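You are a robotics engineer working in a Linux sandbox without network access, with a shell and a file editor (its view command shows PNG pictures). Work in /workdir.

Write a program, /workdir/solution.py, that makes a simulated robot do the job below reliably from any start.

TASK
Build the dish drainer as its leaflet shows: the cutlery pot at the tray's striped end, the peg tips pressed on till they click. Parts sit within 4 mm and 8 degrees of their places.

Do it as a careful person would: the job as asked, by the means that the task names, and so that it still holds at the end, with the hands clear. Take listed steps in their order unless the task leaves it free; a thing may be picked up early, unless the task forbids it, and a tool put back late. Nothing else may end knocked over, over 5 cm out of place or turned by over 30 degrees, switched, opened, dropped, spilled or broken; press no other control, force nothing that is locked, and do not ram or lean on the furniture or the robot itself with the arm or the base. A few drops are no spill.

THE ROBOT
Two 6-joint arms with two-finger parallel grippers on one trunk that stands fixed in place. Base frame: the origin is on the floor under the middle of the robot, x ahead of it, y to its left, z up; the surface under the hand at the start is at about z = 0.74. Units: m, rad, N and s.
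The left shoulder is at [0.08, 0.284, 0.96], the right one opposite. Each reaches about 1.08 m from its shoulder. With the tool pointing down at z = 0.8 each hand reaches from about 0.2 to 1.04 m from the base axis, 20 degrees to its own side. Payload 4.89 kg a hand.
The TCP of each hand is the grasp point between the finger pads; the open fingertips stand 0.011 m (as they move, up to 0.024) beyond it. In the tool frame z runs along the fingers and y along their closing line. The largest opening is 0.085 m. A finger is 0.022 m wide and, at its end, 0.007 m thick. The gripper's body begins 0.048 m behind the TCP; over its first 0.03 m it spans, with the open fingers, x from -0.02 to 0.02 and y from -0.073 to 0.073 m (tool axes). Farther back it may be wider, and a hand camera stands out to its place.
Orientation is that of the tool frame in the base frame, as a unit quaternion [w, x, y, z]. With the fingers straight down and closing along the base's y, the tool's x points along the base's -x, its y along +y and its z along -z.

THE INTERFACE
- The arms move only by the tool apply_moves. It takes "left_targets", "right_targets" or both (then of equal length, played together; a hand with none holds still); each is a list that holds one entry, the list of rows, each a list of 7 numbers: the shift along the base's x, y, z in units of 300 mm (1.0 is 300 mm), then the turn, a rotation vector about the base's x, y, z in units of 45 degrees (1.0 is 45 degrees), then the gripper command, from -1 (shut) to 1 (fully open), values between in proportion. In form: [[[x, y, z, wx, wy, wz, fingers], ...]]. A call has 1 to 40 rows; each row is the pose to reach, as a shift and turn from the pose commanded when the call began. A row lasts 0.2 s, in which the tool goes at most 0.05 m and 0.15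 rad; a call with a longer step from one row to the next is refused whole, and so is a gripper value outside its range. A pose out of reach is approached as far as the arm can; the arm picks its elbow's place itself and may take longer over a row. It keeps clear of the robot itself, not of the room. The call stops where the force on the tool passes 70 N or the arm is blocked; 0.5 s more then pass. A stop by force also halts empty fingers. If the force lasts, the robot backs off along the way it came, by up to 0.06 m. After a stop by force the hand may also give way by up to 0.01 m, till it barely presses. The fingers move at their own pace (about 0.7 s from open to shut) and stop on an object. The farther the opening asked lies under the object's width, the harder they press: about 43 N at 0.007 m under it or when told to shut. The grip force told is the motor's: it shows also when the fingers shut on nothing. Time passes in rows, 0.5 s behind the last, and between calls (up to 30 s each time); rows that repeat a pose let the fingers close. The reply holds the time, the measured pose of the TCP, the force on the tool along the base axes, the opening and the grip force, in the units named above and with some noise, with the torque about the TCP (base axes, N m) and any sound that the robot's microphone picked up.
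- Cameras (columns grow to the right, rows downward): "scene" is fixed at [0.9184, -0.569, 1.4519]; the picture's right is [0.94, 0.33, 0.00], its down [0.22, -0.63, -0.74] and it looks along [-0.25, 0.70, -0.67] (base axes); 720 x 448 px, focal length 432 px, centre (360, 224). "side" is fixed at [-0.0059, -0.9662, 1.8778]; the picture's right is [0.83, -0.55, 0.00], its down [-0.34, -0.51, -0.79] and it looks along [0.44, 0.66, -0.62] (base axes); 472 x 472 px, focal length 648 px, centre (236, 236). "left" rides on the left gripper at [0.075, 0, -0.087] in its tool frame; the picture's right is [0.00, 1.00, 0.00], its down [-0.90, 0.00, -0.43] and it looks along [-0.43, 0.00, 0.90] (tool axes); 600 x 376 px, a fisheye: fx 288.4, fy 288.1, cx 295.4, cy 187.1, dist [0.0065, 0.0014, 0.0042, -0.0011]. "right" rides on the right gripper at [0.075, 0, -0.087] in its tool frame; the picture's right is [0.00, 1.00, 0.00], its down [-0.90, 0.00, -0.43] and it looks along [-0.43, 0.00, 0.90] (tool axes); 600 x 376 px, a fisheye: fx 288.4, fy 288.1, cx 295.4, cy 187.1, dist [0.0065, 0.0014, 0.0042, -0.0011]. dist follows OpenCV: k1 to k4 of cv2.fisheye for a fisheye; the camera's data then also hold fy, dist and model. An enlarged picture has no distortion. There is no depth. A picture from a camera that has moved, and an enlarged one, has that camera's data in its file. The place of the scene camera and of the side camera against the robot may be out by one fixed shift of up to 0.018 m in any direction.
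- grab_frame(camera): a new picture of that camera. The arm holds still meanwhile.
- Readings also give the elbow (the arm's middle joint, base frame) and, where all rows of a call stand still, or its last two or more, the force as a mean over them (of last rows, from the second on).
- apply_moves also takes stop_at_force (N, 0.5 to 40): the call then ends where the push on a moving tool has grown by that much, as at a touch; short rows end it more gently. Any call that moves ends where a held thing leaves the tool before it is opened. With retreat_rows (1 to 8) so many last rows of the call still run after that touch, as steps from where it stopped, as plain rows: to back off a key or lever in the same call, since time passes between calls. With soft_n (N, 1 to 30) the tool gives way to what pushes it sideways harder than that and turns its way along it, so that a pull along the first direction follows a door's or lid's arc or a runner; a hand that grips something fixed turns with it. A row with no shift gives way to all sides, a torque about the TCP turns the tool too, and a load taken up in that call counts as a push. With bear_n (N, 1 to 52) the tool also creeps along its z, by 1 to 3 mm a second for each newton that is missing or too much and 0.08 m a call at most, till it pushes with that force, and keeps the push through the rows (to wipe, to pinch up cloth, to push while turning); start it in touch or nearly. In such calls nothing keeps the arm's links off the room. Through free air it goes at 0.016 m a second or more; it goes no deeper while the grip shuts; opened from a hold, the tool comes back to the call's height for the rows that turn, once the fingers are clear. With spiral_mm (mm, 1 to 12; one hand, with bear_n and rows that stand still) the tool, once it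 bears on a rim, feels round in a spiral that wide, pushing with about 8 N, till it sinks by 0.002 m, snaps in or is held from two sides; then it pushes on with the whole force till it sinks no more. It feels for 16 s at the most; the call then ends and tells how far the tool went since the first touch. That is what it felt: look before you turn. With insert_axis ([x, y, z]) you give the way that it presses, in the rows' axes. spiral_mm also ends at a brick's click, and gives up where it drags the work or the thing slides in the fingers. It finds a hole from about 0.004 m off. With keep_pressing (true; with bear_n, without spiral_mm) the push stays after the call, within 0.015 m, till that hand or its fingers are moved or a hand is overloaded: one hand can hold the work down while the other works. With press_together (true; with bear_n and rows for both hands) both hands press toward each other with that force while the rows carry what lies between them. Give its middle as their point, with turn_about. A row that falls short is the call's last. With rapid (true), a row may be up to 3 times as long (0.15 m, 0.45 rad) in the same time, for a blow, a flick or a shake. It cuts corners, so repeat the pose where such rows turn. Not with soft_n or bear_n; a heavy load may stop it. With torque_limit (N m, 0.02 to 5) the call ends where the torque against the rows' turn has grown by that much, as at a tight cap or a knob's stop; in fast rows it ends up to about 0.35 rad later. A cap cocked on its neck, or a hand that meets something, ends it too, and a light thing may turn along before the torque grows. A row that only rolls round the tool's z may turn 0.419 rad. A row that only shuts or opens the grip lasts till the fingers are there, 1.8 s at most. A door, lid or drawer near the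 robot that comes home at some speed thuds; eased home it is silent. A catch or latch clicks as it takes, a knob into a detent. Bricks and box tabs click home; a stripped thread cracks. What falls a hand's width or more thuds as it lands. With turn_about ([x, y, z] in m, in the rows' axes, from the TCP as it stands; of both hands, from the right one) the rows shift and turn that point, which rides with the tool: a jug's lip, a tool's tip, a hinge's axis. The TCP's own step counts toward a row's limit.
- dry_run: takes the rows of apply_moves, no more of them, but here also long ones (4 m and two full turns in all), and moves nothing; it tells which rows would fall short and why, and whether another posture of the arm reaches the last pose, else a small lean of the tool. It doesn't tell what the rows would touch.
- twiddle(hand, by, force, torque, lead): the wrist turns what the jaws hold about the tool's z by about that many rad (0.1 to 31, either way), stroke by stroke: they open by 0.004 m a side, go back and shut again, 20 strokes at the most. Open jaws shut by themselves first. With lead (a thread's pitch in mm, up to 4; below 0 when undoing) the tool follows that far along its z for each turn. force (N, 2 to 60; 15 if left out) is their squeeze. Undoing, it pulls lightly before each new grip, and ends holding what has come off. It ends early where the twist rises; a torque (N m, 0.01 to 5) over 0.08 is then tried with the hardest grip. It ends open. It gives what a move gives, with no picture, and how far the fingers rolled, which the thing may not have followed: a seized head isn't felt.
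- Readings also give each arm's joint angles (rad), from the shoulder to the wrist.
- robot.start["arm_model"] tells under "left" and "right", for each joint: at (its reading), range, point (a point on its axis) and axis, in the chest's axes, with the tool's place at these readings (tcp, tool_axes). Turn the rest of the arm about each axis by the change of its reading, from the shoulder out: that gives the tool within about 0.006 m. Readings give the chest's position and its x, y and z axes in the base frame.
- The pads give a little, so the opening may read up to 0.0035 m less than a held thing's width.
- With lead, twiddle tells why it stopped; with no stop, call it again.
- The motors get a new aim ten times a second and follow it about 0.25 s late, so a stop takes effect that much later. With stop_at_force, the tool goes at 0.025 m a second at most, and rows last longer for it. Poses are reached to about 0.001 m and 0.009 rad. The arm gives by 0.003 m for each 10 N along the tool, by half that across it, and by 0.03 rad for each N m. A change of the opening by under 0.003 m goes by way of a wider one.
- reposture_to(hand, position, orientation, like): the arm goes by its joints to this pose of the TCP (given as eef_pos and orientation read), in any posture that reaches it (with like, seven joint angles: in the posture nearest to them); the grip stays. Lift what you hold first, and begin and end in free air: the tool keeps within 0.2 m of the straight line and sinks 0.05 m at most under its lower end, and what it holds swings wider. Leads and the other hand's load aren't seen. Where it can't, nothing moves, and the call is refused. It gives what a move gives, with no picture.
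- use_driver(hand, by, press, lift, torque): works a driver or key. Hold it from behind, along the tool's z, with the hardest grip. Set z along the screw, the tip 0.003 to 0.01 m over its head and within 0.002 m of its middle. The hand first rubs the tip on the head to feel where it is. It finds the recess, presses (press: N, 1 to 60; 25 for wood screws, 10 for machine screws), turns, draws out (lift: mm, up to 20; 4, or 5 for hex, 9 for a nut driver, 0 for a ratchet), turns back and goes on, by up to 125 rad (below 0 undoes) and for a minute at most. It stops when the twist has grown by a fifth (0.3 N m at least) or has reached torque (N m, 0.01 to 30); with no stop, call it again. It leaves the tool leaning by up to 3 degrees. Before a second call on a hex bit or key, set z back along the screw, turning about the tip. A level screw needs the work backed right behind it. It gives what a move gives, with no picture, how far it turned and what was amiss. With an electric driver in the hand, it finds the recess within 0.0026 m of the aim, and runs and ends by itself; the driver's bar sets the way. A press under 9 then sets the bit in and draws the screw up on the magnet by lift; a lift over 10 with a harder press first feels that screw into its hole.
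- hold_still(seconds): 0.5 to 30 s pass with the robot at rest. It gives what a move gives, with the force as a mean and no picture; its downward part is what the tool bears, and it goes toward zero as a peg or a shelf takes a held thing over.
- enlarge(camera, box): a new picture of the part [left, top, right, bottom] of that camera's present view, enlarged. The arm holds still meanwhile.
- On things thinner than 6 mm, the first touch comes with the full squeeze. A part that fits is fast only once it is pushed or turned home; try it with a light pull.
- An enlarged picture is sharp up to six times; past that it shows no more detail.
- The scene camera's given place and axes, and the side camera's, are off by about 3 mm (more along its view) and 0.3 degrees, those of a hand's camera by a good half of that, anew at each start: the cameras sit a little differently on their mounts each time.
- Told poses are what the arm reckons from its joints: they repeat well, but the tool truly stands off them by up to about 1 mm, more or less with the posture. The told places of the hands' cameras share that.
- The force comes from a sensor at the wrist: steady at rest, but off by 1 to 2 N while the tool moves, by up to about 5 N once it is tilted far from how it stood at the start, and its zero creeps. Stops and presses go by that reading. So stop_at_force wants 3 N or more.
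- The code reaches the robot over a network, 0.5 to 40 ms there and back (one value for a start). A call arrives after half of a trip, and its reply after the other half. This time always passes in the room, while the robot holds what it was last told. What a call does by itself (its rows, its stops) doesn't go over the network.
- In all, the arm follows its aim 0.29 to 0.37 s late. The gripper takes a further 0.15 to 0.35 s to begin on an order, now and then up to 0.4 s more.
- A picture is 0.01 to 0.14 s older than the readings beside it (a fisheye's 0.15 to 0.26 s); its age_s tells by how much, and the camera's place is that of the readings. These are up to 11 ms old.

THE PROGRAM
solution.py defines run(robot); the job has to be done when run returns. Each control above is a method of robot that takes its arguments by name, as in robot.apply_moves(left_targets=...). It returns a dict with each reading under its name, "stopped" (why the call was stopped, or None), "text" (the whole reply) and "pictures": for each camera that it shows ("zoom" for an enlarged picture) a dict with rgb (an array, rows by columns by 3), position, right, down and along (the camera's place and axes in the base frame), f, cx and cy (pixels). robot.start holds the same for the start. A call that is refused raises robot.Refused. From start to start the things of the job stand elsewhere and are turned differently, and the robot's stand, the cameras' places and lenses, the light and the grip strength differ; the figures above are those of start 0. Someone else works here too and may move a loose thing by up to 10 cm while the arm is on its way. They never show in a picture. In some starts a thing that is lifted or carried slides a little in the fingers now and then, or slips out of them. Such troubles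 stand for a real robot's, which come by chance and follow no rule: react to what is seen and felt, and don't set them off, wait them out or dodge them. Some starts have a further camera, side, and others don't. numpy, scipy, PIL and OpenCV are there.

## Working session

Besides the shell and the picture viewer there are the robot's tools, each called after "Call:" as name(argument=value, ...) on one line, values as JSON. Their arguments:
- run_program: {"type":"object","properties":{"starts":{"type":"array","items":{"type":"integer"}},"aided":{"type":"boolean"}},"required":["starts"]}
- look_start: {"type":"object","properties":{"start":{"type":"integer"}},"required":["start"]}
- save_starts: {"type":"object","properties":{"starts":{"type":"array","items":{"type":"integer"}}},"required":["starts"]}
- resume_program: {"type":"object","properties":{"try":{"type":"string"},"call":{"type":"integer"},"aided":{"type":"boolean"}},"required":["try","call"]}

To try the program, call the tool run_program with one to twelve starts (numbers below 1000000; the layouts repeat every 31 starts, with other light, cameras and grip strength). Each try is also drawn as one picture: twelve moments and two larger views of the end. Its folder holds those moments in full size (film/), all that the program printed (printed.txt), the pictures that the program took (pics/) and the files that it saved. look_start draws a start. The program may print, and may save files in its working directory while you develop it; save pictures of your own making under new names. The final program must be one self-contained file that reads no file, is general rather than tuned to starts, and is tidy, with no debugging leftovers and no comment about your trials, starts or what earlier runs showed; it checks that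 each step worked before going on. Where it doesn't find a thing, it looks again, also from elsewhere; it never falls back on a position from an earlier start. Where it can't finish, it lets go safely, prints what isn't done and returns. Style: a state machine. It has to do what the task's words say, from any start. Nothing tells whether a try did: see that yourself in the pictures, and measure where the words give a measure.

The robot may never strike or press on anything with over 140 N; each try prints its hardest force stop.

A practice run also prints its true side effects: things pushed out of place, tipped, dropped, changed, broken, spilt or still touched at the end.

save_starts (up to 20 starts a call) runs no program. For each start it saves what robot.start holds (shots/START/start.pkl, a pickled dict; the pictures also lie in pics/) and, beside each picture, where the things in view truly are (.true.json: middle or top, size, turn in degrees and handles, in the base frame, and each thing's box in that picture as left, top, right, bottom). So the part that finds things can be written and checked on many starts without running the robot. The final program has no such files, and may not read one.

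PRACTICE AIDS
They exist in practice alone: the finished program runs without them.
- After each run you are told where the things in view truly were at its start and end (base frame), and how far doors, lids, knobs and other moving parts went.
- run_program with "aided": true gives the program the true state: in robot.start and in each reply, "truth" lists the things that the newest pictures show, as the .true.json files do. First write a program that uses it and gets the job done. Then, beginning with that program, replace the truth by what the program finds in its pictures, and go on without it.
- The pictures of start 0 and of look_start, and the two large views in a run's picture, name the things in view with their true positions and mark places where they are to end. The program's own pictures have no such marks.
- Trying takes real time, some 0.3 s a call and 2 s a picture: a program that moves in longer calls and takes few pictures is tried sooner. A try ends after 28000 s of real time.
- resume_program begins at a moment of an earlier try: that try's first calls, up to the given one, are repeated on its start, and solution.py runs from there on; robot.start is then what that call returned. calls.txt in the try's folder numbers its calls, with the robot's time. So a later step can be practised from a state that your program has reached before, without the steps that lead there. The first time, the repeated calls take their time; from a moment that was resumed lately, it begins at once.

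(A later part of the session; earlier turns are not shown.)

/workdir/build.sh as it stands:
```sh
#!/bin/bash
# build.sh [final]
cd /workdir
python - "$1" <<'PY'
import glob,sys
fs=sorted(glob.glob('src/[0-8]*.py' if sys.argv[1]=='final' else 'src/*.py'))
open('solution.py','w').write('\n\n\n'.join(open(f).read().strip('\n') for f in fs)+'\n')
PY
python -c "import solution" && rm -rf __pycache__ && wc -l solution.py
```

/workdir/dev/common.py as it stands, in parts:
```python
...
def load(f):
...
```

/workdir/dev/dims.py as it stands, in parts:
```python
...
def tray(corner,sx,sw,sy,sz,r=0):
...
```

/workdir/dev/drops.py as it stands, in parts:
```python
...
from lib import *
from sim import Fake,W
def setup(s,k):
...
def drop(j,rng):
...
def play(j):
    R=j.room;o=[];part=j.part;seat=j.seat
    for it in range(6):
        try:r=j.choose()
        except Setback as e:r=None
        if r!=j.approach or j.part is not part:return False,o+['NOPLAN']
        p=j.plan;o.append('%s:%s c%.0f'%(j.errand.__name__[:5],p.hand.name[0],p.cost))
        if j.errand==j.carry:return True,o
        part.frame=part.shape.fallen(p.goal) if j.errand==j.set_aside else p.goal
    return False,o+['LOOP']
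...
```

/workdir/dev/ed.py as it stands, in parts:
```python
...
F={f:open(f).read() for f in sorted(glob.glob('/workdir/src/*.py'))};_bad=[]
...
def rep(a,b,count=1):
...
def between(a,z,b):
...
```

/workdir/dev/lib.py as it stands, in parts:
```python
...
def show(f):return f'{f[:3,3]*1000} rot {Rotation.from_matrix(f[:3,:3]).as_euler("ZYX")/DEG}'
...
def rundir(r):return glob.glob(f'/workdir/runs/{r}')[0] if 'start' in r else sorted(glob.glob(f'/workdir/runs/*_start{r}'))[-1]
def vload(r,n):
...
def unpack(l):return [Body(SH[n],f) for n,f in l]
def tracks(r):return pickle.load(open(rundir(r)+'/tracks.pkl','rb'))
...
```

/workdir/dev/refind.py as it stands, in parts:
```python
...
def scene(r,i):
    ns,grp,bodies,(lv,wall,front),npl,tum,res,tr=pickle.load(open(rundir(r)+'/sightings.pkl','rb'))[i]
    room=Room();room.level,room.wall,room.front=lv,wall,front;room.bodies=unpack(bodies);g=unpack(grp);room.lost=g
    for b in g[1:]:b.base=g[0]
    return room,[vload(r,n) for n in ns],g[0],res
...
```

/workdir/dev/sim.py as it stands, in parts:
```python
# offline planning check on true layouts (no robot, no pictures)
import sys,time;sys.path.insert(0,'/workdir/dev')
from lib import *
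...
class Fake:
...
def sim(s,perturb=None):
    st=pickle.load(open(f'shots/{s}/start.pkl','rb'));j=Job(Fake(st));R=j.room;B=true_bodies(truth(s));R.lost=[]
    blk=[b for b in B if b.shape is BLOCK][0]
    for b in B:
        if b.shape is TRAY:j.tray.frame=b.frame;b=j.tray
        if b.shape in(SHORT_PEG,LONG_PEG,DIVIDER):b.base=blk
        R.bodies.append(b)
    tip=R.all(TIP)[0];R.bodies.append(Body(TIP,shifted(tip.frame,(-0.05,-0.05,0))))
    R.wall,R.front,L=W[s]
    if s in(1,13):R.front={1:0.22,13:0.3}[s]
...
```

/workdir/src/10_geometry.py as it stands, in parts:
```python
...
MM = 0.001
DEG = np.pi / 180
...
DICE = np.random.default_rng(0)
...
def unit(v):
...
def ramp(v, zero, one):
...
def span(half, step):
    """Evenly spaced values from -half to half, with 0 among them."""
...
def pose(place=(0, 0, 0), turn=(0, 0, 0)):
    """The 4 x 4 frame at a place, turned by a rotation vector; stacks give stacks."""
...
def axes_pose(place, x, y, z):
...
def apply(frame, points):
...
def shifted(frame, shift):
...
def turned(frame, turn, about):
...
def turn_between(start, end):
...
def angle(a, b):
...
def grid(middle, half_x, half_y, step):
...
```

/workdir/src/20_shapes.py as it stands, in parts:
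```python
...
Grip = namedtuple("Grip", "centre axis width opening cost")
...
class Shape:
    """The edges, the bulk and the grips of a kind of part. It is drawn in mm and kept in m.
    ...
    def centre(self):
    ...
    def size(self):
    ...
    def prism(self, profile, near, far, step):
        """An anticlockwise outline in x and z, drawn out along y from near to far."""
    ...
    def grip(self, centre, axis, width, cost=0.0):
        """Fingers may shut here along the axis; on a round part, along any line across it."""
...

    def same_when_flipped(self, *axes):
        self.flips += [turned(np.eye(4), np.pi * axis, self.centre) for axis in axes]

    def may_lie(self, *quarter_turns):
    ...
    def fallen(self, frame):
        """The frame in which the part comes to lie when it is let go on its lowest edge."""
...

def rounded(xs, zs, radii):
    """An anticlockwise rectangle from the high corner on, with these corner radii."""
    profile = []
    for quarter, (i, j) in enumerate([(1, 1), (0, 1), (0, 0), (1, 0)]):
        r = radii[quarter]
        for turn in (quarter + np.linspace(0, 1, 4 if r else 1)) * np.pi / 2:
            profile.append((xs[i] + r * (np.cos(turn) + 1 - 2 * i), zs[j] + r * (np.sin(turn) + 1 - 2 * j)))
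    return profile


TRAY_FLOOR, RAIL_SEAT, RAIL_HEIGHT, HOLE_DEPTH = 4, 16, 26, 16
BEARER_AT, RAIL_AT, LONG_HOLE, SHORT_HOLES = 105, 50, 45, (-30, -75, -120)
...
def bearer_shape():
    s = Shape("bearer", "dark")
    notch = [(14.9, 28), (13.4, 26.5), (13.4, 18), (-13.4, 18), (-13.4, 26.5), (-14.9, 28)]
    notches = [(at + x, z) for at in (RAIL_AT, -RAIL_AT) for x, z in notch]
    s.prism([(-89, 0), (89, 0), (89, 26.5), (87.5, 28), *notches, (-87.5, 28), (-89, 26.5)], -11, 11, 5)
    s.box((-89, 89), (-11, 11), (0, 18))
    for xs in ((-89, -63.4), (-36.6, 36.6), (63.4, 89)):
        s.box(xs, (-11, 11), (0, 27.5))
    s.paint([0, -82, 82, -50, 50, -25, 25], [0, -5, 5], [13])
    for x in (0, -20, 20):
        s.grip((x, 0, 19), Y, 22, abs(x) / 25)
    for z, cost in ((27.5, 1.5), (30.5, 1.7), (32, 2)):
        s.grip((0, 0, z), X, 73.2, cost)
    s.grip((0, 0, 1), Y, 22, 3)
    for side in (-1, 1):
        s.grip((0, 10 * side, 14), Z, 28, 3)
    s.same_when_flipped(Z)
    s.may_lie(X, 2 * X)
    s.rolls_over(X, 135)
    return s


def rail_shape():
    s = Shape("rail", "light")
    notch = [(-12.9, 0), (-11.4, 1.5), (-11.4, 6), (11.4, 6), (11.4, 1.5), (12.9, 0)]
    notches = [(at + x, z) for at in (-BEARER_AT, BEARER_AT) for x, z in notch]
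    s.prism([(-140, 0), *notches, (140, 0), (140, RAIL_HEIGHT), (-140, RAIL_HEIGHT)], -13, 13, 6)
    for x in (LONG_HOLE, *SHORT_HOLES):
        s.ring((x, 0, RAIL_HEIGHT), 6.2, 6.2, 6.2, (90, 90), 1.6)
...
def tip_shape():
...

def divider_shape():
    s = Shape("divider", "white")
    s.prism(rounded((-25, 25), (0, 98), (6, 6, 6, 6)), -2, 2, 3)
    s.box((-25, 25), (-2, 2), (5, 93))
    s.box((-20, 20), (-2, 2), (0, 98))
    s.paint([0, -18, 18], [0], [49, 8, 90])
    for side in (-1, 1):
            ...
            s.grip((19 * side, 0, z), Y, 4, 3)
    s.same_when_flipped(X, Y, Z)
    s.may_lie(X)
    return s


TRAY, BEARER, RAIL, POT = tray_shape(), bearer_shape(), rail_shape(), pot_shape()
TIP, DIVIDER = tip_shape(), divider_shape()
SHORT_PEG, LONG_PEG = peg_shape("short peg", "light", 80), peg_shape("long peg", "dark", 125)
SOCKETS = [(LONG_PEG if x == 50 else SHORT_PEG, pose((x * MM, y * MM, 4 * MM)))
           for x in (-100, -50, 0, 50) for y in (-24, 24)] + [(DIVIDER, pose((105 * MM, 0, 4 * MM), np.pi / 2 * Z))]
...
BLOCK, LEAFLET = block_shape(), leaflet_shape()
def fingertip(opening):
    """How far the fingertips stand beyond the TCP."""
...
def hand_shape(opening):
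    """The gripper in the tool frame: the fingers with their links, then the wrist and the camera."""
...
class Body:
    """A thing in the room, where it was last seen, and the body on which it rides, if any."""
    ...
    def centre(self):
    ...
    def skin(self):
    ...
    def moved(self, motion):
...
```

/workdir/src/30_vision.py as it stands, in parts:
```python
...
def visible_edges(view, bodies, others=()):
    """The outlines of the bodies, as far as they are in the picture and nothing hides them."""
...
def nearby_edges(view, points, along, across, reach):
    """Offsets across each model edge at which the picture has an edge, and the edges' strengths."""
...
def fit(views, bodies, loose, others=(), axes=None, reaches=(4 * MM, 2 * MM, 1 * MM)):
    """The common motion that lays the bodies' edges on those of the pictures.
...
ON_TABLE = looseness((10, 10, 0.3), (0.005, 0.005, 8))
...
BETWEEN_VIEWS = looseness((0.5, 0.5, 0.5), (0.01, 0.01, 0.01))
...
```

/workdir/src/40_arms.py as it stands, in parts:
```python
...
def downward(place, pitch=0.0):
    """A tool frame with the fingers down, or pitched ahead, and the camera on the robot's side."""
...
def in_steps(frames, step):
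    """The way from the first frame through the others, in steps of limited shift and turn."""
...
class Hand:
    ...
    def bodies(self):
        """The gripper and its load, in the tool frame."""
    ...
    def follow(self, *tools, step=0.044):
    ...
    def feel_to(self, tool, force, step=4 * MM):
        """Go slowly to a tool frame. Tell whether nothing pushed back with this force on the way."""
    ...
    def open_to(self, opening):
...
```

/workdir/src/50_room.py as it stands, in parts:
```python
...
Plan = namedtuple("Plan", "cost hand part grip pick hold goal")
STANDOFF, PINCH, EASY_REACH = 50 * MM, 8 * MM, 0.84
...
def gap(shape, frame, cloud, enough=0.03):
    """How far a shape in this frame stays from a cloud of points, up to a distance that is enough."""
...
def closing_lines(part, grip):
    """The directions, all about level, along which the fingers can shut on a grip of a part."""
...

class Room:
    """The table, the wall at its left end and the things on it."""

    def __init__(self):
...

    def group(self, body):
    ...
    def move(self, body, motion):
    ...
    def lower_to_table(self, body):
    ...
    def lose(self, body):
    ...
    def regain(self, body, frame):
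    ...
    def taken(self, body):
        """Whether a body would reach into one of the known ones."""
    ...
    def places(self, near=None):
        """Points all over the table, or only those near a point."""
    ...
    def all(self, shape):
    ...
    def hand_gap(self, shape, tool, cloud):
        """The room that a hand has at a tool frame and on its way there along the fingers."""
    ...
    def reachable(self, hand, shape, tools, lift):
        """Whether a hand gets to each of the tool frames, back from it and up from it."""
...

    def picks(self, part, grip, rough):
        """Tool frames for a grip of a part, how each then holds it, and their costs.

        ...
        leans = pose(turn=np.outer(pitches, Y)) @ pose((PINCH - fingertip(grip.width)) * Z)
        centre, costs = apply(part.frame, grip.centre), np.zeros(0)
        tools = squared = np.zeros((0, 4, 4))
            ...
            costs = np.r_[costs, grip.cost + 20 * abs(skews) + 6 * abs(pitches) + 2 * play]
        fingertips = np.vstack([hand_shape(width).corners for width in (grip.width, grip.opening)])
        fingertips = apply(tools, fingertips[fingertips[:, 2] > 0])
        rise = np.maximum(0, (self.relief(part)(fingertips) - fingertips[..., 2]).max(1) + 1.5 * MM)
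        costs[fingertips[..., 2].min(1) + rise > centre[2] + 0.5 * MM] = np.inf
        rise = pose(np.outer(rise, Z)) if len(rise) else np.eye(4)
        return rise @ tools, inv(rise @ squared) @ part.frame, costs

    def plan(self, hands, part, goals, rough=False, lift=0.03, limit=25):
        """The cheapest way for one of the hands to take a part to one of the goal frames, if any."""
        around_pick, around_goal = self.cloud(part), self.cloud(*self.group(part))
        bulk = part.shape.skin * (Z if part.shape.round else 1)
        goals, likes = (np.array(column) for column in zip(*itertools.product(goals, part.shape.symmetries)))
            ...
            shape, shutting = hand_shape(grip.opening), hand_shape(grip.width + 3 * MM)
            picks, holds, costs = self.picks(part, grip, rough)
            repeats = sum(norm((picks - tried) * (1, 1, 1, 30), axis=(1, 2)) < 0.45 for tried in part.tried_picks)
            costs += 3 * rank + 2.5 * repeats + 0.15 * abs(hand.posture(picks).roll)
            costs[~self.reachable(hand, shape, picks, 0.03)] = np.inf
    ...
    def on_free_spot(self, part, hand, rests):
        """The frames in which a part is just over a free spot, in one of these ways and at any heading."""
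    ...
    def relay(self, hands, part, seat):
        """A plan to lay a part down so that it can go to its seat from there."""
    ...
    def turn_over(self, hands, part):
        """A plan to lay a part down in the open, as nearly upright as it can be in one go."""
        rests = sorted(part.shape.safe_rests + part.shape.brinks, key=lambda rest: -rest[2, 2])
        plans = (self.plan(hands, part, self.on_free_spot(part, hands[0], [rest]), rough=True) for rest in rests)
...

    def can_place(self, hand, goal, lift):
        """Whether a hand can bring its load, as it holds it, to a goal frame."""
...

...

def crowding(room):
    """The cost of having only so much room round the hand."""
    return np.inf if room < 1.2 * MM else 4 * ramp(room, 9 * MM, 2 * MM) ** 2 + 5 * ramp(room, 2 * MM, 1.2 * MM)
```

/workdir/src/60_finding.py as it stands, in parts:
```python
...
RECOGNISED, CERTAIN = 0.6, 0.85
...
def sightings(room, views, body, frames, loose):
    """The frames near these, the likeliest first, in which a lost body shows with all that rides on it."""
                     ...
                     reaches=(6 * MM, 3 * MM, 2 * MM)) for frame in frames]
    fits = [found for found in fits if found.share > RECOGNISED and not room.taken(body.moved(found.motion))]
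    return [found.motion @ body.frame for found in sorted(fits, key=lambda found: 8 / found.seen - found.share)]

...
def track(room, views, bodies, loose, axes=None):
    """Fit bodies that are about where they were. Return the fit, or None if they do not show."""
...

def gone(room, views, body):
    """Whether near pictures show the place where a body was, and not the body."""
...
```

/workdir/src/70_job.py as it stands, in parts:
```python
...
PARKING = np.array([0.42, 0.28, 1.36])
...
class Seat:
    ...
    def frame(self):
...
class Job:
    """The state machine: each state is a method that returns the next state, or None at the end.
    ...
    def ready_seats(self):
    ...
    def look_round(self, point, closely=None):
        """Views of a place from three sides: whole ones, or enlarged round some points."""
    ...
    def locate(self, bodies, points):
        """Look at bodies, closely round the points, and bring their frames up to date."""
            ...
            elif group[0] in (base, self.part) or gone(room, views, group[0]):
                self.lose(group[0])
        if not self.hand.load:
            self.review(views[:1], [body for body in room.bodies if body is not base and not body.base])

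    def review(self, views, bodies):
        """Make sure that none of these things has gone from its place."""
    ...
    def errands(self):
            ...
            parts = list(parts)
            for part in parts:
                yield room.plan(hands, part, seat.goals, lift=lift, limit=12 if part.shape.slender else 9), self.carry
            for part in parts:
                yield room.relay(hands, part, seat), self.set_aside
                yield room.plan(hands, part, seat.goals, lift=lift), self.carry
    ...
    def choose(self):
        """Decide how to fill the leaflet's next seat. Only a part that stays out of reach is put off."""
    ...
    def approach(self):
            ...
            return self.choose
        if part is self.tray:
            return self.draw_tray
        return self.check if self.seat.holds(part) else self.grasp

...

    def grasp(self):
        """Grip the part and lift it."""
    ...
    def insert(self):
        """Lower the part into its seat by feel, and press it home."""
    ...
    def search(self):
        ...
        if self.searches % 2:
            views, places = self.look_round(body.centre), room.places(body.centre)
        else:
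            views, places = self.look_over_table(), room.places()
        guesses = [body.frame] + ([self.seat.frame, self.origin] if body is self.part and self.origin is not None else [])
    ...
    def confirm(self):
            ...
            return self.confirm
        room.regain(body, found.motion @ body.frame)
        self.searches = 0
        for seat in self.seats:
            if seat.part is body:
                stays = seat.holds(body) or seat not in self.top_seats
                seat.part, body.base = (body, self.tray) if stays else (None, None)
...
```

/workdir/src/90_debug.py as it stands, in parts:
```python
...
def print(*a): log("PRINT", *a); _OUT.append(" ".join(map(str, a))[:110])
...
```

```bash
cd /workdir && export OMP_NUM_THREADS=1 && grep -n "rounded(" src/*.py && cd dev && python - <<'E'
from ed import *
between('def rounded(','TRAY_FLOOR, RAIL_SEAT','')
rep('''def divider_shape():
    s = Shape("divider", "white")
    s.prism(rounded((-25, 25), (0, 98), (6, 6, 6, 6)), -2, 2, 3)
''','''def divider_shape(step=3):
    s = Shape("divider", "white")
    half = [(22, 0), (25, 4), (25, 92), (24.2, 95), (22, 97.2), (19, 98)]
    s.prism(half + [(-x, z) for x, z in half[::-1]], -2, 2, step)
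''')
rep('''    s.same_when_flipped(X, Y, Z)
    s.may_lie(X)
    return s
''','''    s.same_when_flipped(Z)
    s.may_lie(X)
    return s


def divider_corner(x, z):
    """A corner of the divider in fine detail: the upper ones are round, the lower ones are cut."""
    s = divider_shape(0.6)
    s.edges = s.edges[(abs(s.edges[:, [0, 2]] / MM - (x, z)) < 10).all(1)]
    s.edges[:, 13] = False
    return s
''')
rep('''    def same_when_flipped(self, *axes):
        self.flips += [turned(np.eye(4), np.pi * axis, self.centre) for axis in axes]
''','''    def flip(self, axis):
        return turned(np.eye(4), np.pi * axis, self.centre)

    def same_when_flipped(self, axis):
        self.flips.append(self.flip(axis))
''')
rep('''TIP, DIVIDER = tip_shape(), divider_shape()
''','''TIP, DIVIDER = tip_shape(), divider_shape()
DIVIDER_CORNERS = [divider_corner(x, z) for x in (-25, 25) for z in (0, 98)]
''')
rep('''def gone(room''','''def tell_ends(room, views, divider):
    """Turn the frame of a loose divider end for end if its corners show it to lie that way."""
    def misfit(view, corner):
        others = [other for other in room.bodies if other is not divider]
        corner = corner.moved(fit([view], [corner], BETWEEN_VIEWS, others, reaches=(1.5 * MM, 1 * MM)).motion)
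        edges = visible_edges(view, [corner], others)
        if len(edges[0]) < 25:
            return np.nan
        offsets, strengths = nearby_edges(view, *edges, 1 * MM)
        return np.where(strengths > 0.4, abs(offsets), 1).min(1).clip(0, 0.6 * MM).mean()

    other_way = divider.frame @ DIVIDER.flip(Y)
    gains = [misfit(view, Body(corner, divider.frame)) - misfit(view, Body(opposite, other_way))
             for view in views for corner, opposite in zip(DIVIDER_CORNERS, DIVIDER_CORNERS[::-1])]
    if np.nansum(gains) > 0.05 * MM:
        divider.frame = other_way


def gone(room''')
rep('''                self.lose(group[0])
        if not self.hand.load:''','''                self.lose(group[0])
        if base.shape is DIVIDER:
            tell_ends(room, views[1:], base)
        if not self.hand.load:''')
rep('''        room.regain(body, found.motion @ body.frame)
        self.searches = 0
''','''        room.regain(body, found.motion @ body.frame)
        if body.shape is DIVIDER:
            tell_ends(room, views, body)
        self.searches = 0
''')
rep('''    fits = [found for found in fits if found.share > RECOGNISED and not room.taken(body.moved(found.motion))]
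''','''    fits = [found for found in fits if found.share > (0.9 if room.taken(body.moved(found.motion)) else RECOGNISED)]
''')
rep('''            views, places = self.look_round(body.centre), room.places(body.centre)
''','''            views, places = self.look_round(body.centre), room.places(body.centre)
            self.refresh(views)
''')
rep('''    def review(self, views, bodies):''','''    def refresh(self, views):
        """Follow the tray and the peg block, as far as they show, in case they have been nudged."""
        room = self.room
        for body in room.all(TRAY) + room.all(BLOCK):
            found = track(room, views, [body] + [rider for rider in room.group(body) if rider.shape is RAIL], ON_TABLE)
            if found and found.share > 0.8 and found.seen > 200:
                room.move(body, found.motion)

    def review(self, views, bodies):''')
# both fingers must meet the part
rep('''        costs[fingertips[..., 2].min(1) + rise > centre[2] + 0.5 * MM] = np.inf
        rise = pose(np.outer(rise, Z)) if len(rise) else np.eye(4)
''','''        rise = pose(np.outer(rise, Z)) if len(rise) else np.eye(4)
        pad = np.array([(x, grip.width / 2 - 1.5 * MM, fingertip(grip.width) - back)
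                        for x in span(8.5 * MM, 8.5 * MM) for back in (0.5 * MM, PINCH)])
        for side in (-1, 1):
            touches = apply(inv(part.frame) @ rise @ centred, pad * (1, side, 1)) - part.shape.centre
            costs[~(abs(touches) < part.shape.size / 2).all(2).any(1)] = np.inf
''')
between('''        centre, costs = apply(part.frame, grip.centre), np.zeros(0)''','''        fingertips = np.vstack''','''        tools = centred = squared = np.zeros((0, 4, 4))
        costs = np.zeros(0)
        for line, play in itertools.product(closing_lines(part, grip), (0, 0.5, 1, 1) if rough else [0]):
            down = unit(line * line[2] - Z)
            upright = axes_pose(apply(part.frame, grip.centre), np.cross(line, down), line, down)
            aside, twist = DICE.uniform(-play, play, (2, len(leans)))
            askew = upright @ pose(turn=np.outer(skews, X) + np.outer(twist, 12 * DEG * Z)) @ leans
            tools = np.concatenate([tools, askew @ pose(np.outer(aside, 5 * MM * Y))])
            centred, squared = np.concatenate([centred, askew]), np.concatenate([squared, upright @ leans])
            costs = np.r_[costs, grip.cost + 20 * abs(skews) + 6 * abs(pitches) + 2 * play]
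''')
rep('''    def can_place(self''','''    def drag(self, hand, part):
        """A plan to slide a flat part that is hemmed in into the open, under the shut fingers."""
        cloud, relief, shape = self.cloud(part), self.relief(part), hand_shape(0)
        now = gap(part.shape, part.frame, cloud)
        if part.shape is not DIVIDER or part.skin[:, 2].max() > self.level + 0.03 or now > 0.015:
            return None
        shifts = grid(np.zeros(3), 0.14, 0.14, 0.01)
        gains = [gap(part.shape, shifted(part.frame, shift), cloud) - now - 0.1 * norm(shift) for shift in shifts]
        top = part.centre + part.shape.size.min() / 2 * Z
        touches = [pose(top, heading * Z) @ downward(0 * Z, pitch * DEG) @ pose(-fingertip(0) * Z)
                   for pitch in (0, 15, -15, 30, -30) for heading in sorted(span(np.pi, 15 * DEG), key=abs)]
        touches = [tool for tool in touches if not repeats(part, tool) and self.hand_gap(shape, tool, cloud) > 4 * MM]
        for i in np.argsort(gains)[::-1]:
            way = pose(np.outer(np.linspace(0, 1, 12), shifts[i]))
            points = apply(way, part.skin)
            buried = np.maximum(0, relief(points) - points[..., 2] - 2 * MM).sum(1)
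            if gains[i] > 3 * MM and buried.max() < buried[0] + 5 * MM:
                for tool in touches:
                    if (self.reachable(hand, shape, way @ tool, 0.03).all()
                            and all(self.hand_gap(shape, step, cloud) > 4 * MM for step in way @ tool)):
                        return Plan(0, hand, part, Grip(None, None, 0, 0, 0), tool, None, way[-1] @ part.frame)
        return None

    def can_place(self''')
rep('''            repeats = sum(norm((picks - tried) * (1, 1, 1, 30), axis=(1, 2)) < 0.45 for tried in part.tried_picks)
            costs += 3 * rank + 2.5 * repeats +''','''            costs += 3 * rank + 2.5 * repeats(part, picks) +''')
rep('''class Room:''','''def repeats(part, tools):
    """How often a part has been tried from about each of these tool frames."""
    return sum(norm((tools - tried) * (1, 1, 1, 30), axis=(-2, -1)) < 0.45 for tried in part.tried_picks)


def crowding(room):
    """The cost of having only so much room round the hand."""
    return np.inf if room < 1.2 * MM else 4 * ramp(room, 9 * MM, 2 * MM) ** 2 + 5 * ramp(room, 2 * MM, 1.2 * MM)


class Room:''')
t=F['/workdir/src/50_room.py'];F['/workdir/src/50_room.py']=t[:t.rindex('\n\ndef crowding')]
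rep('''            for part in parts:
                yield room.relay(hands, part, seat), self.set_aside''','''            for part in parts:
                if seat.tries % 3:
                    yield room.drag(hands[0], part), self.drag_out
                yield room.relay(hands, part, seat), self.set_aside''')
rep('''        if part is self.tray:
            return self.draw_tray
''','''        if self.errand in (self.draw_tray, self.drag_out):
            return self.errand
''')
rep('''    def grasp(self):''','''    def drag_out(self):
        """Slide a flat part into the open, with a light press of the shut fingers."""
        hand, plan, part = self.hand, self.plan, self.part
        part.tried_picks.append(plan.pick)
        hand.follow(plan.pick @ pose(-0.02 * Z))
        hand.feel_to(plan.pick @ pose(0.01 * Z), 4, step=1.5 * MM)
        start, shift = hand.tool, (plan.goal - part.frame)[:3, 3] * (1, 1, 0)
        hand.play(in_steps([start, start, start, shifted(start, shift)], 8 * MM), bear_n=5, insert_axis=[0, 0, -1])
        self.room.move(part, pose((hand.tool - start)[:3, 3]))
        hand.follow(hand.tool @ pose(-STANDOFF * Z), step=0.02)
        hand.open_to(0.04)
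        self.locate([part], part.skin)
        return self.choose

    def grasp(self):''')
E
cd .. && sed -i 's/part.frame=part.shape.fallen(p.goal) if j.errand==j.set_aside else p.goal$/part.frame=part.shape.fallen(p.goal);R.lower_to_table(part)/' dev/drops.py && cat > dev/replan.py <<'E'
# replan.py RUN:trackidx ... : plan from a recorded moment (the tracked body is the loose part)
import sys,time;sys.path.insert(0,'/workdir/dev')
from lib import *
from sim import Fake
from drops import play
for a in sys.argv[1:]:
    r,i=a.split(':');t=tracks(r)[int(i)];s=int(rundir(r).split('start')[-1])%31
    j=Job(Fake(pickle.load(open(f'shots/{s}/start.pkl','rb'))));R=j.room;R.lost=[]
    R.level,R.wall,R.front=pickle.load(open(rundir(r)+'/sightings.pkl','rb'))[-1][3]
    R.bodies=unpack(t[2]);p=unpack(t[1])[0].moved(t[5][0])
    tr=R.all(TRAY)[0];j.tray.frame=tr.frame;R.bodies[R.bodies.index(tr)]=j.tray
    for seat in j.seats:
        for b in R.all(seat.shape):
            if norm(b.centre-apply(seat.frame,seat.shape.centre))<0.008:seat.part=b;b.base=j.tray
    R.bodies.append(p);j.part=p;j.seat=j.ready_seats[0];j.seat.tries=0
    for h in(j.left,j.right):h.tool=downward(PARKING*(1,h.side,1))
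    if p.shape is DIVIDER:tell_ends(R,[vload(r,t[0][-1])],p)
    t0=time.time();o=[]
    for it in range(5):
        try:j.choose()
        except Setback:o.append('NOPLAN');break
        q=j.plan;o.append('%s c%.0f tilt%.0f %s'%(j.errand.__name__,q.cost,angle(q.pick[:3,2],-Z)/DEG,((q.goal-p.frame)[:2,3]*1000).round()))
        if j.errand==j.carry:break
        p.frame=p.shape.fallen(q.goal);R.lower_to_table(p)
    print(a,*o,'%.0fs'%(time.time()-t0),flush=True)
E
sed -i '/from drops import play/d' dev/replan.py; sed -i 's/from sim import Fake$/from sim import */' dev/replan.py; timeout 570 python dev/replan.py 6:61 6:64 12:61 12:64 14:71 10:61
```

```text
src/20_shapes.py:121:def rounded(xs, zs, radii):
src/20_shapes.py:258:    s.prism(rounded((-25, 25), (0, 98), (6, 6, 6, 6)), -2, 2, 3)
6:61 drag_out c0 tilt0 [-140.    0.] carry c12 tilt30 [171.  98.] 4s
6:64 drag_out c0 tilt0 [-90.  20.] carry c11 tilt38 [121. 104.] 3s
12:61 drag_out c0 tilt0 [-10. -40.] carry c11 tilt30 [-93. 128.] 2s
12:64 NOPLAN 10s
14:71 drag_out c0 tilt0 [110.  20.] set_aside c6 tilt0 [-241. -129.] carry c11 tilt30 [-131.  191.] 8s
10:61 set_aside c3 tilt0 [-176.  -99.] carry c10 tilt38 [ 11. 115.] 8s
```

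```bash
cd /workdir && export OMP_NUM_THREADS=1 && (timeout 570 python dev/sim.py "range(16)" > /tmp/d1.txt 2>&1 & timeout 570 python dev/sim.py "range(16,31)" > /tmp/d2.txt 2>&1; wait); cat /tmp/d1.txt /tmp/d2.txt | grep -v "^[0-9]* 16 " ; cat /tmp/d1.txt /tmp/d2.txt | grep RELAY | cut -c1-150; (timeout 400 python dev/drops.py "[1,3]" 12 > /tmp/d1.txt 2>&1 & timeout 400 python dev/drops.py "[9,6]" 16 > /tmp/d2.txt 2>&1; wait); cat /tmp/d1.txt /tmp/d2.txt
```

```text
0 16 tray[-22.  -3.] bear:l30°c6 RELAY rail:l0°c0 RELAY rail:l0°c0 divi:r10°c2 24s
7 16 tray[-20.  -6.] bear:l30°c5 RELAY rail:l25°c9 divi:r10°c5 16s
9 16 tray[-20.  -3.] RELAY bear:l18°c7 RELAY rail:l0°c0 RELAY rail:l27°c10 long:r10°c2 divi:r10°c5 23s
18 16 tray[-18.   0.] bear:l10°c2 RELAY rail:l0°c0 divi:r10°c2 22s
19 16 tray[-22.  -7.] bear:l20°c5 RELAY rail:l15°c5 23s
27 16 tray[-16.  -1.] bear:l20°c5 rail:r20°c7 RELAY rail:l0°c0 pot:r20°c4 divi:r10°c5 17s
Still running in the background as job /tmp/bash_jobs.1000/5c5539b55136 (pid 6080).
```

```bash
cat /tmp/bash_jobs.1000/5c5539b55136/stdout | tail -n +7; uptime; ps aux --sort=-%cpu | head -5 | cut -c1-150
```

```text
  1 1 L28 rest2 z26 tilt0 set_a:l c5 set_a:l c5 set_a:l c5 set_a:l c5 set_a:l c5 set_a:l c5 LOOP
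bearer 11 / 12 101s
  9 9 L25 rest1 z9 tilt26 NOPLAN
  9 13 L8 rest1 z13 tilt0 intray NOPLAN
divider 14 / 16 100s
  6 5 L6 rest4 z0 tilt0 NOPLAN
 20:19:18 up  7:06,  0 users,  load average: 0.25, 1.21, 1.19
USER       PID %CPU %MEM    VSZ   RSS TTY      STAT START   TIME COMMAND
root       677  0.5  0.0      0     0 ?        I    13:12   2:33 [kdamond.0]
root         1  0.5  0.3  65992 13604 ?        S<Ll 13:12   2:28 /process_api --firecracker-init --addr 0.0.0.0:2024 --max-ws-buffer-size 32768 --bloc
root      5752  0.0  0.0      0     0 ?        I    19:53   0:00 [kworker/0:0-cgroup_pidlist_destroy]
```

```bash
cd /workdir && export OMP_NUM_THREADS=1 && cd dev && python - <<'E'
from ed import *
rep('def picks(self, part, grip, rough):','def picks(self, part, grip, rough, relief):')
rep('self.relief(part)(fingertips)','relief(fingertips)')
rep('self.picks(part, grip, rough)','self.picks(part, grip, rough, relief)')
rep('around_pick, around_goal = self.cloud(part), self.cloud(*self.group(part))','around_pick, around_goal, relief = self.cloud(part), self.cloud(*self.group(part)), self.relief(part)')
E
cd .. && cat > /tmp/w.py <<'E'
import sys;sys.path.insert(0,'/workdir/dev')
from drops import *
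k,n=1,1
rng=np.random.default_rng(1000*k+n);s=int(rng.integers(31));j=setup(s,k);print(drop(j,rng));R=j.room;part=j.part
for it in range(3):
    t=time.time();j.choose();p=j.plan;print(part.frame[2,:3],'->',p.goal[2,:3],p.cost,p.grip.centre*1000,(p.goal[:3,3]*1000),time.time()-t);part.frame=part.shape.fallen(p.goal);R.lower_to_table(part)
E
python /tmp/w.py; time python dev/sim.py "[1,2]"
```

```text
rest2 z26 tilt0
[ 0.  0. -1.] -> [ 0.   -0.71 -0.71] 5.4084896871396175 [0. 0. 1.] [356.   430.28 771.22] 38.04979133605957
[-0. -1. -0.] -> [0. 1. 0.] 4.635982451317357 [  0. -10.  14.] [362.88 428.09 755.  ] 5.123147964477539
[0. 1. 0.] -> [0. 1. 0.] 4.574197055464559 [  0. -10.  14.] [362.88 428.09 755.  ] 5.003775119781494
1 16 bear:l30°c6 18s
2 16 tray[-8. -1.] tray[-10.   0.] bear:l30°c7 22s
real	0m40.842s
user	0m40.747s
sys	0m0.054s
```

```bash
cd /workdir && export OMP_NUM_THREADS=1 && cd dev && python - <<'E'
from ed import *
rep('''            costs[~(abs(touches) < part.shape.size / 2).all(2).any(1)] = np.inf
''','''            short = (abs(touches) - part.shape.size / 2).max(2).min(1)
            costs += np.maximum(0, short) / min(0.02 * part.shape.size.min(), 0.5 * MM)
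''')
E
cd .. && python /tmp/w.py; python -m cProfile -s tottime dev/sim.py "[1]" | head -16
```

```text
rest2 z26 tilt0
[ 0.  0. -1.] -> [ 0.   -0.71 -0.71] 5.4084896871396175 [0. 0. 1.] [356.   430.28 771.22] 39.523853063583374
[-0. -1. -0.] -> [0. 1. 0.] 4.635982451317357 [  0. -10.  14.] [362.88 428.09 755.  ] 9.085916519165039
[0. 1. 0.] -> [0. 1. 0.] 4.574197055464559 [  0. -10.  14.] [362.88 428.09 755.  ] 7.856226921081543
1 16 bear:l30°c6 20s
         4672012 function calls (4657014 primitive calls) in 20.053 seconds

   Ordered by: internal time

   ncalls  tottime  percall  cumtime  percall filename:lineno(function)
   207229    6.243    0.000    6.243    0.000 {method 'reduce' of 'numpy.ufunc' objects}
    31805    3.747    0.000   15.898    0.000 50_room.py:9(gap)
    48152    1.675    0.000    1.786    0.000 10_geometry.py:57(rotate)
    28460    1.606    0.000    4.719    0.000 10_geometry.py:94(box_distance)
    48123    1.485    0.000    3.270    0.000 10_geometry.py:61(apply)
    41952    0.657    0.000    1.022    0.000 10_geometry.py:43(pose)
    33248    0.366    0.000    0.745    0.000 _linalg.py:557(inv)
    46585    0.361    0.000    1.266    0.000 _linalg.py:2623(norm)
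     3783    0.295    0.000    1.192    0.000 40_arms.py:15(__init__)
    49571    0.263    0.000    0.263    0.000 {built-in method builtins.abs}
```

```bash
cd /workdir && export OMP_NUM_THREADS=1 && python -m cProfile -s cumtime dev/sim.py "[1]" | grep "_room\|_job" | head -14;  cat > /tmp/w2.py <<'E'
import sys;sys.path.insert(0,'/workdir/dev')
from drops import *
k,n=1,1
rng=np.random.default_rng(1000*k+n);s=int(rng.integers(31));j=setup(s,k);print(drop(j,rng));R=j.room;part=j.part
print(R.front,R.wall)
for f in R.on_free_spot(part,j.left,[BEARER.rests[1]]):
    part.frame=f;R.lower_to_table(part)
    p=R.plan([j.left,j.right],part,R.on_free_spot(part,j.left,[np.eye(4)]),rough=True)
    print(show(part.frame),p and (p.cost,p.hand.name,p.grip.centre))
E
python /tmp/w2.py
```

```text
       17    0.000    0.000   20.124    1.184 70_job.py:291(choose)
       32    0.001    0.000   20.123    0.629 70_job.py:246(errands)
       16    0.063    0.004   20.090    1.256 50_room.py:141(plan)
    31805    4.288    0.000   18.665    0.001 50_room.py:9(gap)
     8913    0.071    0.000   18.192    0.002 50_room.py:99(hand_gap)
    35652    0.178    0.000   17.837    0.001 50_room.py:102(<genexpr>)
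       32    0.006    0.000    2.788    0.087 50_room.py:235(route)
     2173    0.013    0.000    1.654    0.001 50_room.py:232(<lambda>)
     5905    0.012    0.000    1.603    0.000 50_room.py:233(<genexpr>)
     2094    0.004    0.000    1.501    0.001 50_room.py:255(<genexpr>)
      618    0.016    0.000    0.783    0.001 50_room.py:104(reachable)
      540    0.001    0.000    0.492    0.001 50_room.py:253(<genexpr>)
      405    0.025    0.000    0.491    0.001 50_room.py:239(drawn_in)
       47    0.036    0.001    0.202    0.004 50_room.py:112(picks)
rest2 z26 tilt0
0.216 0.646
[356.   453.75 751.  ] rot [ 0.  0. 90.] (np.float64(8.475422103613209), 'left', array([0.  , 0.  , 0.03]))
[349.12 451.91 751.  ] rot [30.  0. 90.] (np.float64(8.1147133109023), 'left', array([0.  , 0.  , 0.03]))
[344.09 446.87 751.  ] rot [60.  0. 90.] (np.float64(8.178442158924486), 'left', array([0.  , 0.  , 0.03]))
[342.25 440.   751.  ] rot [90.  0. 90.] (np.float64(8.23046490183394), 'left', array([0.  , 0.  , 0.03]))
[344.09 433.12 751.  ] rot [120.   0.  90.] (np.float64(19.074147672601793), 'left', array([0.  , 0.  , 0.03]))
[349.12 428.09 751.  ] rot [150.   0.  90.] None
[356.   426.25 751.  ] rot [180.   0.  90.] None
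[362.88 428.09 751.  ] rot [-150.    0.   90.] None
[367.91 433.12 751.  ] rot [-120.    0.   90.] (np.float64(21.3626366562733), 'right', array([0.  , 0.  , 0.03]))
[369.75 440.   751.  ] rot [-90.   0.  90.] (np.float64(11.139479690637556), 'right', array([0.  , 0.  , 0.03]))
[367.91 446.87 751.  ] rot [-60.  -0.  90.] (np.float64(11.05027984926317), 'right', array([0.  , 0.  , 0.03]))
[362.88 451.91 751.  ] rot [-30.   0.  90.] (np.float64(10.968085332166762), 'right', array([0.  , 0.  , 0.03]))
```

```bash
cd /workdir && export OMP_NUM_THREADS=1 && cd dev && python - <<'E'
from ed import *
rep('''        rise = pose(np.outer(rise, Z)) if len(rise) else np.eye(4)
''','''        costs[rise > 13 * MM] = np.inf
        rise = pose(np.outer(rise, Z)) if len(rise) else np.eye(4)
''')
between('''        rests = sorted(part.shape.safe_rests + part.shape.brinks''','''    def drag''','''        for rest in sorted(part.shape.safe_rests + part.shape.brinks, key=lambda rest: -rest[2, 2]):
            goals = [goal for goal in self.on_free_spot(part, hands[0], [rest]) if gap(part.shape, goal, part.skin) > 0
                     or all(norm(turn_between(part.frame @ like, goal)) > 50 * DEG for like in part.shape.symmetries)]
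            plan = goals and self.plan(hands, part, goals, rough=True)
            if plan:
                return plan
        return None

''')
E
cd .. && python /tmp/w.py; time python dev/sim.py "[1,2]"
```

```text
rest2 z26 tilt0
[ 0.  0. -1.] -> [ 0.   -0.71 -0.71] 5.4084896871396175 [0. 0. 1.] [356.   430.28 771.22] 19.813244819641113
[-0. -1. -0.] -> [0. 1. 0.] 4.69901692301591 [  0. -10.  14.] [367.91 433.12 755.  ] 5.469606161117554
[0. 1. 0.] -> [0. 0. 1.] 24.826262388129962 [ 0.   0.  27.5] [356. 440. 744.] 2.2991416454315186
1 16 bear:l30°c6 3s
2 16 tray[-8. -1.] tray[-10.   0.] bear:l30°c7 5s
real	0m8.003s
user	0m7.935s
sys	0m0.064s
```

```bash
cd /workdir && export OMP_NUM_THREADS=1 && sed -i 's/^FORCE = .*/FORCE = {"bearer": 0.4, "divider": 1, "tip": 0.3}/' src/90_debug.py && (timeout 270 python dev/sim.py "range(16)" > /tmp/d1.txt 2>&1 & timeout 270 python dev/sim.py "range(16,31)" > /tmp/d2.txt 2>&1; wait); cat /tmp/d1.txt /tmp/d2.txt | grep -c "^[0-9]* 16 "; ./build.sh && cp -r src dev/bak/src_013
```

```text
31
2020 solution.py
```

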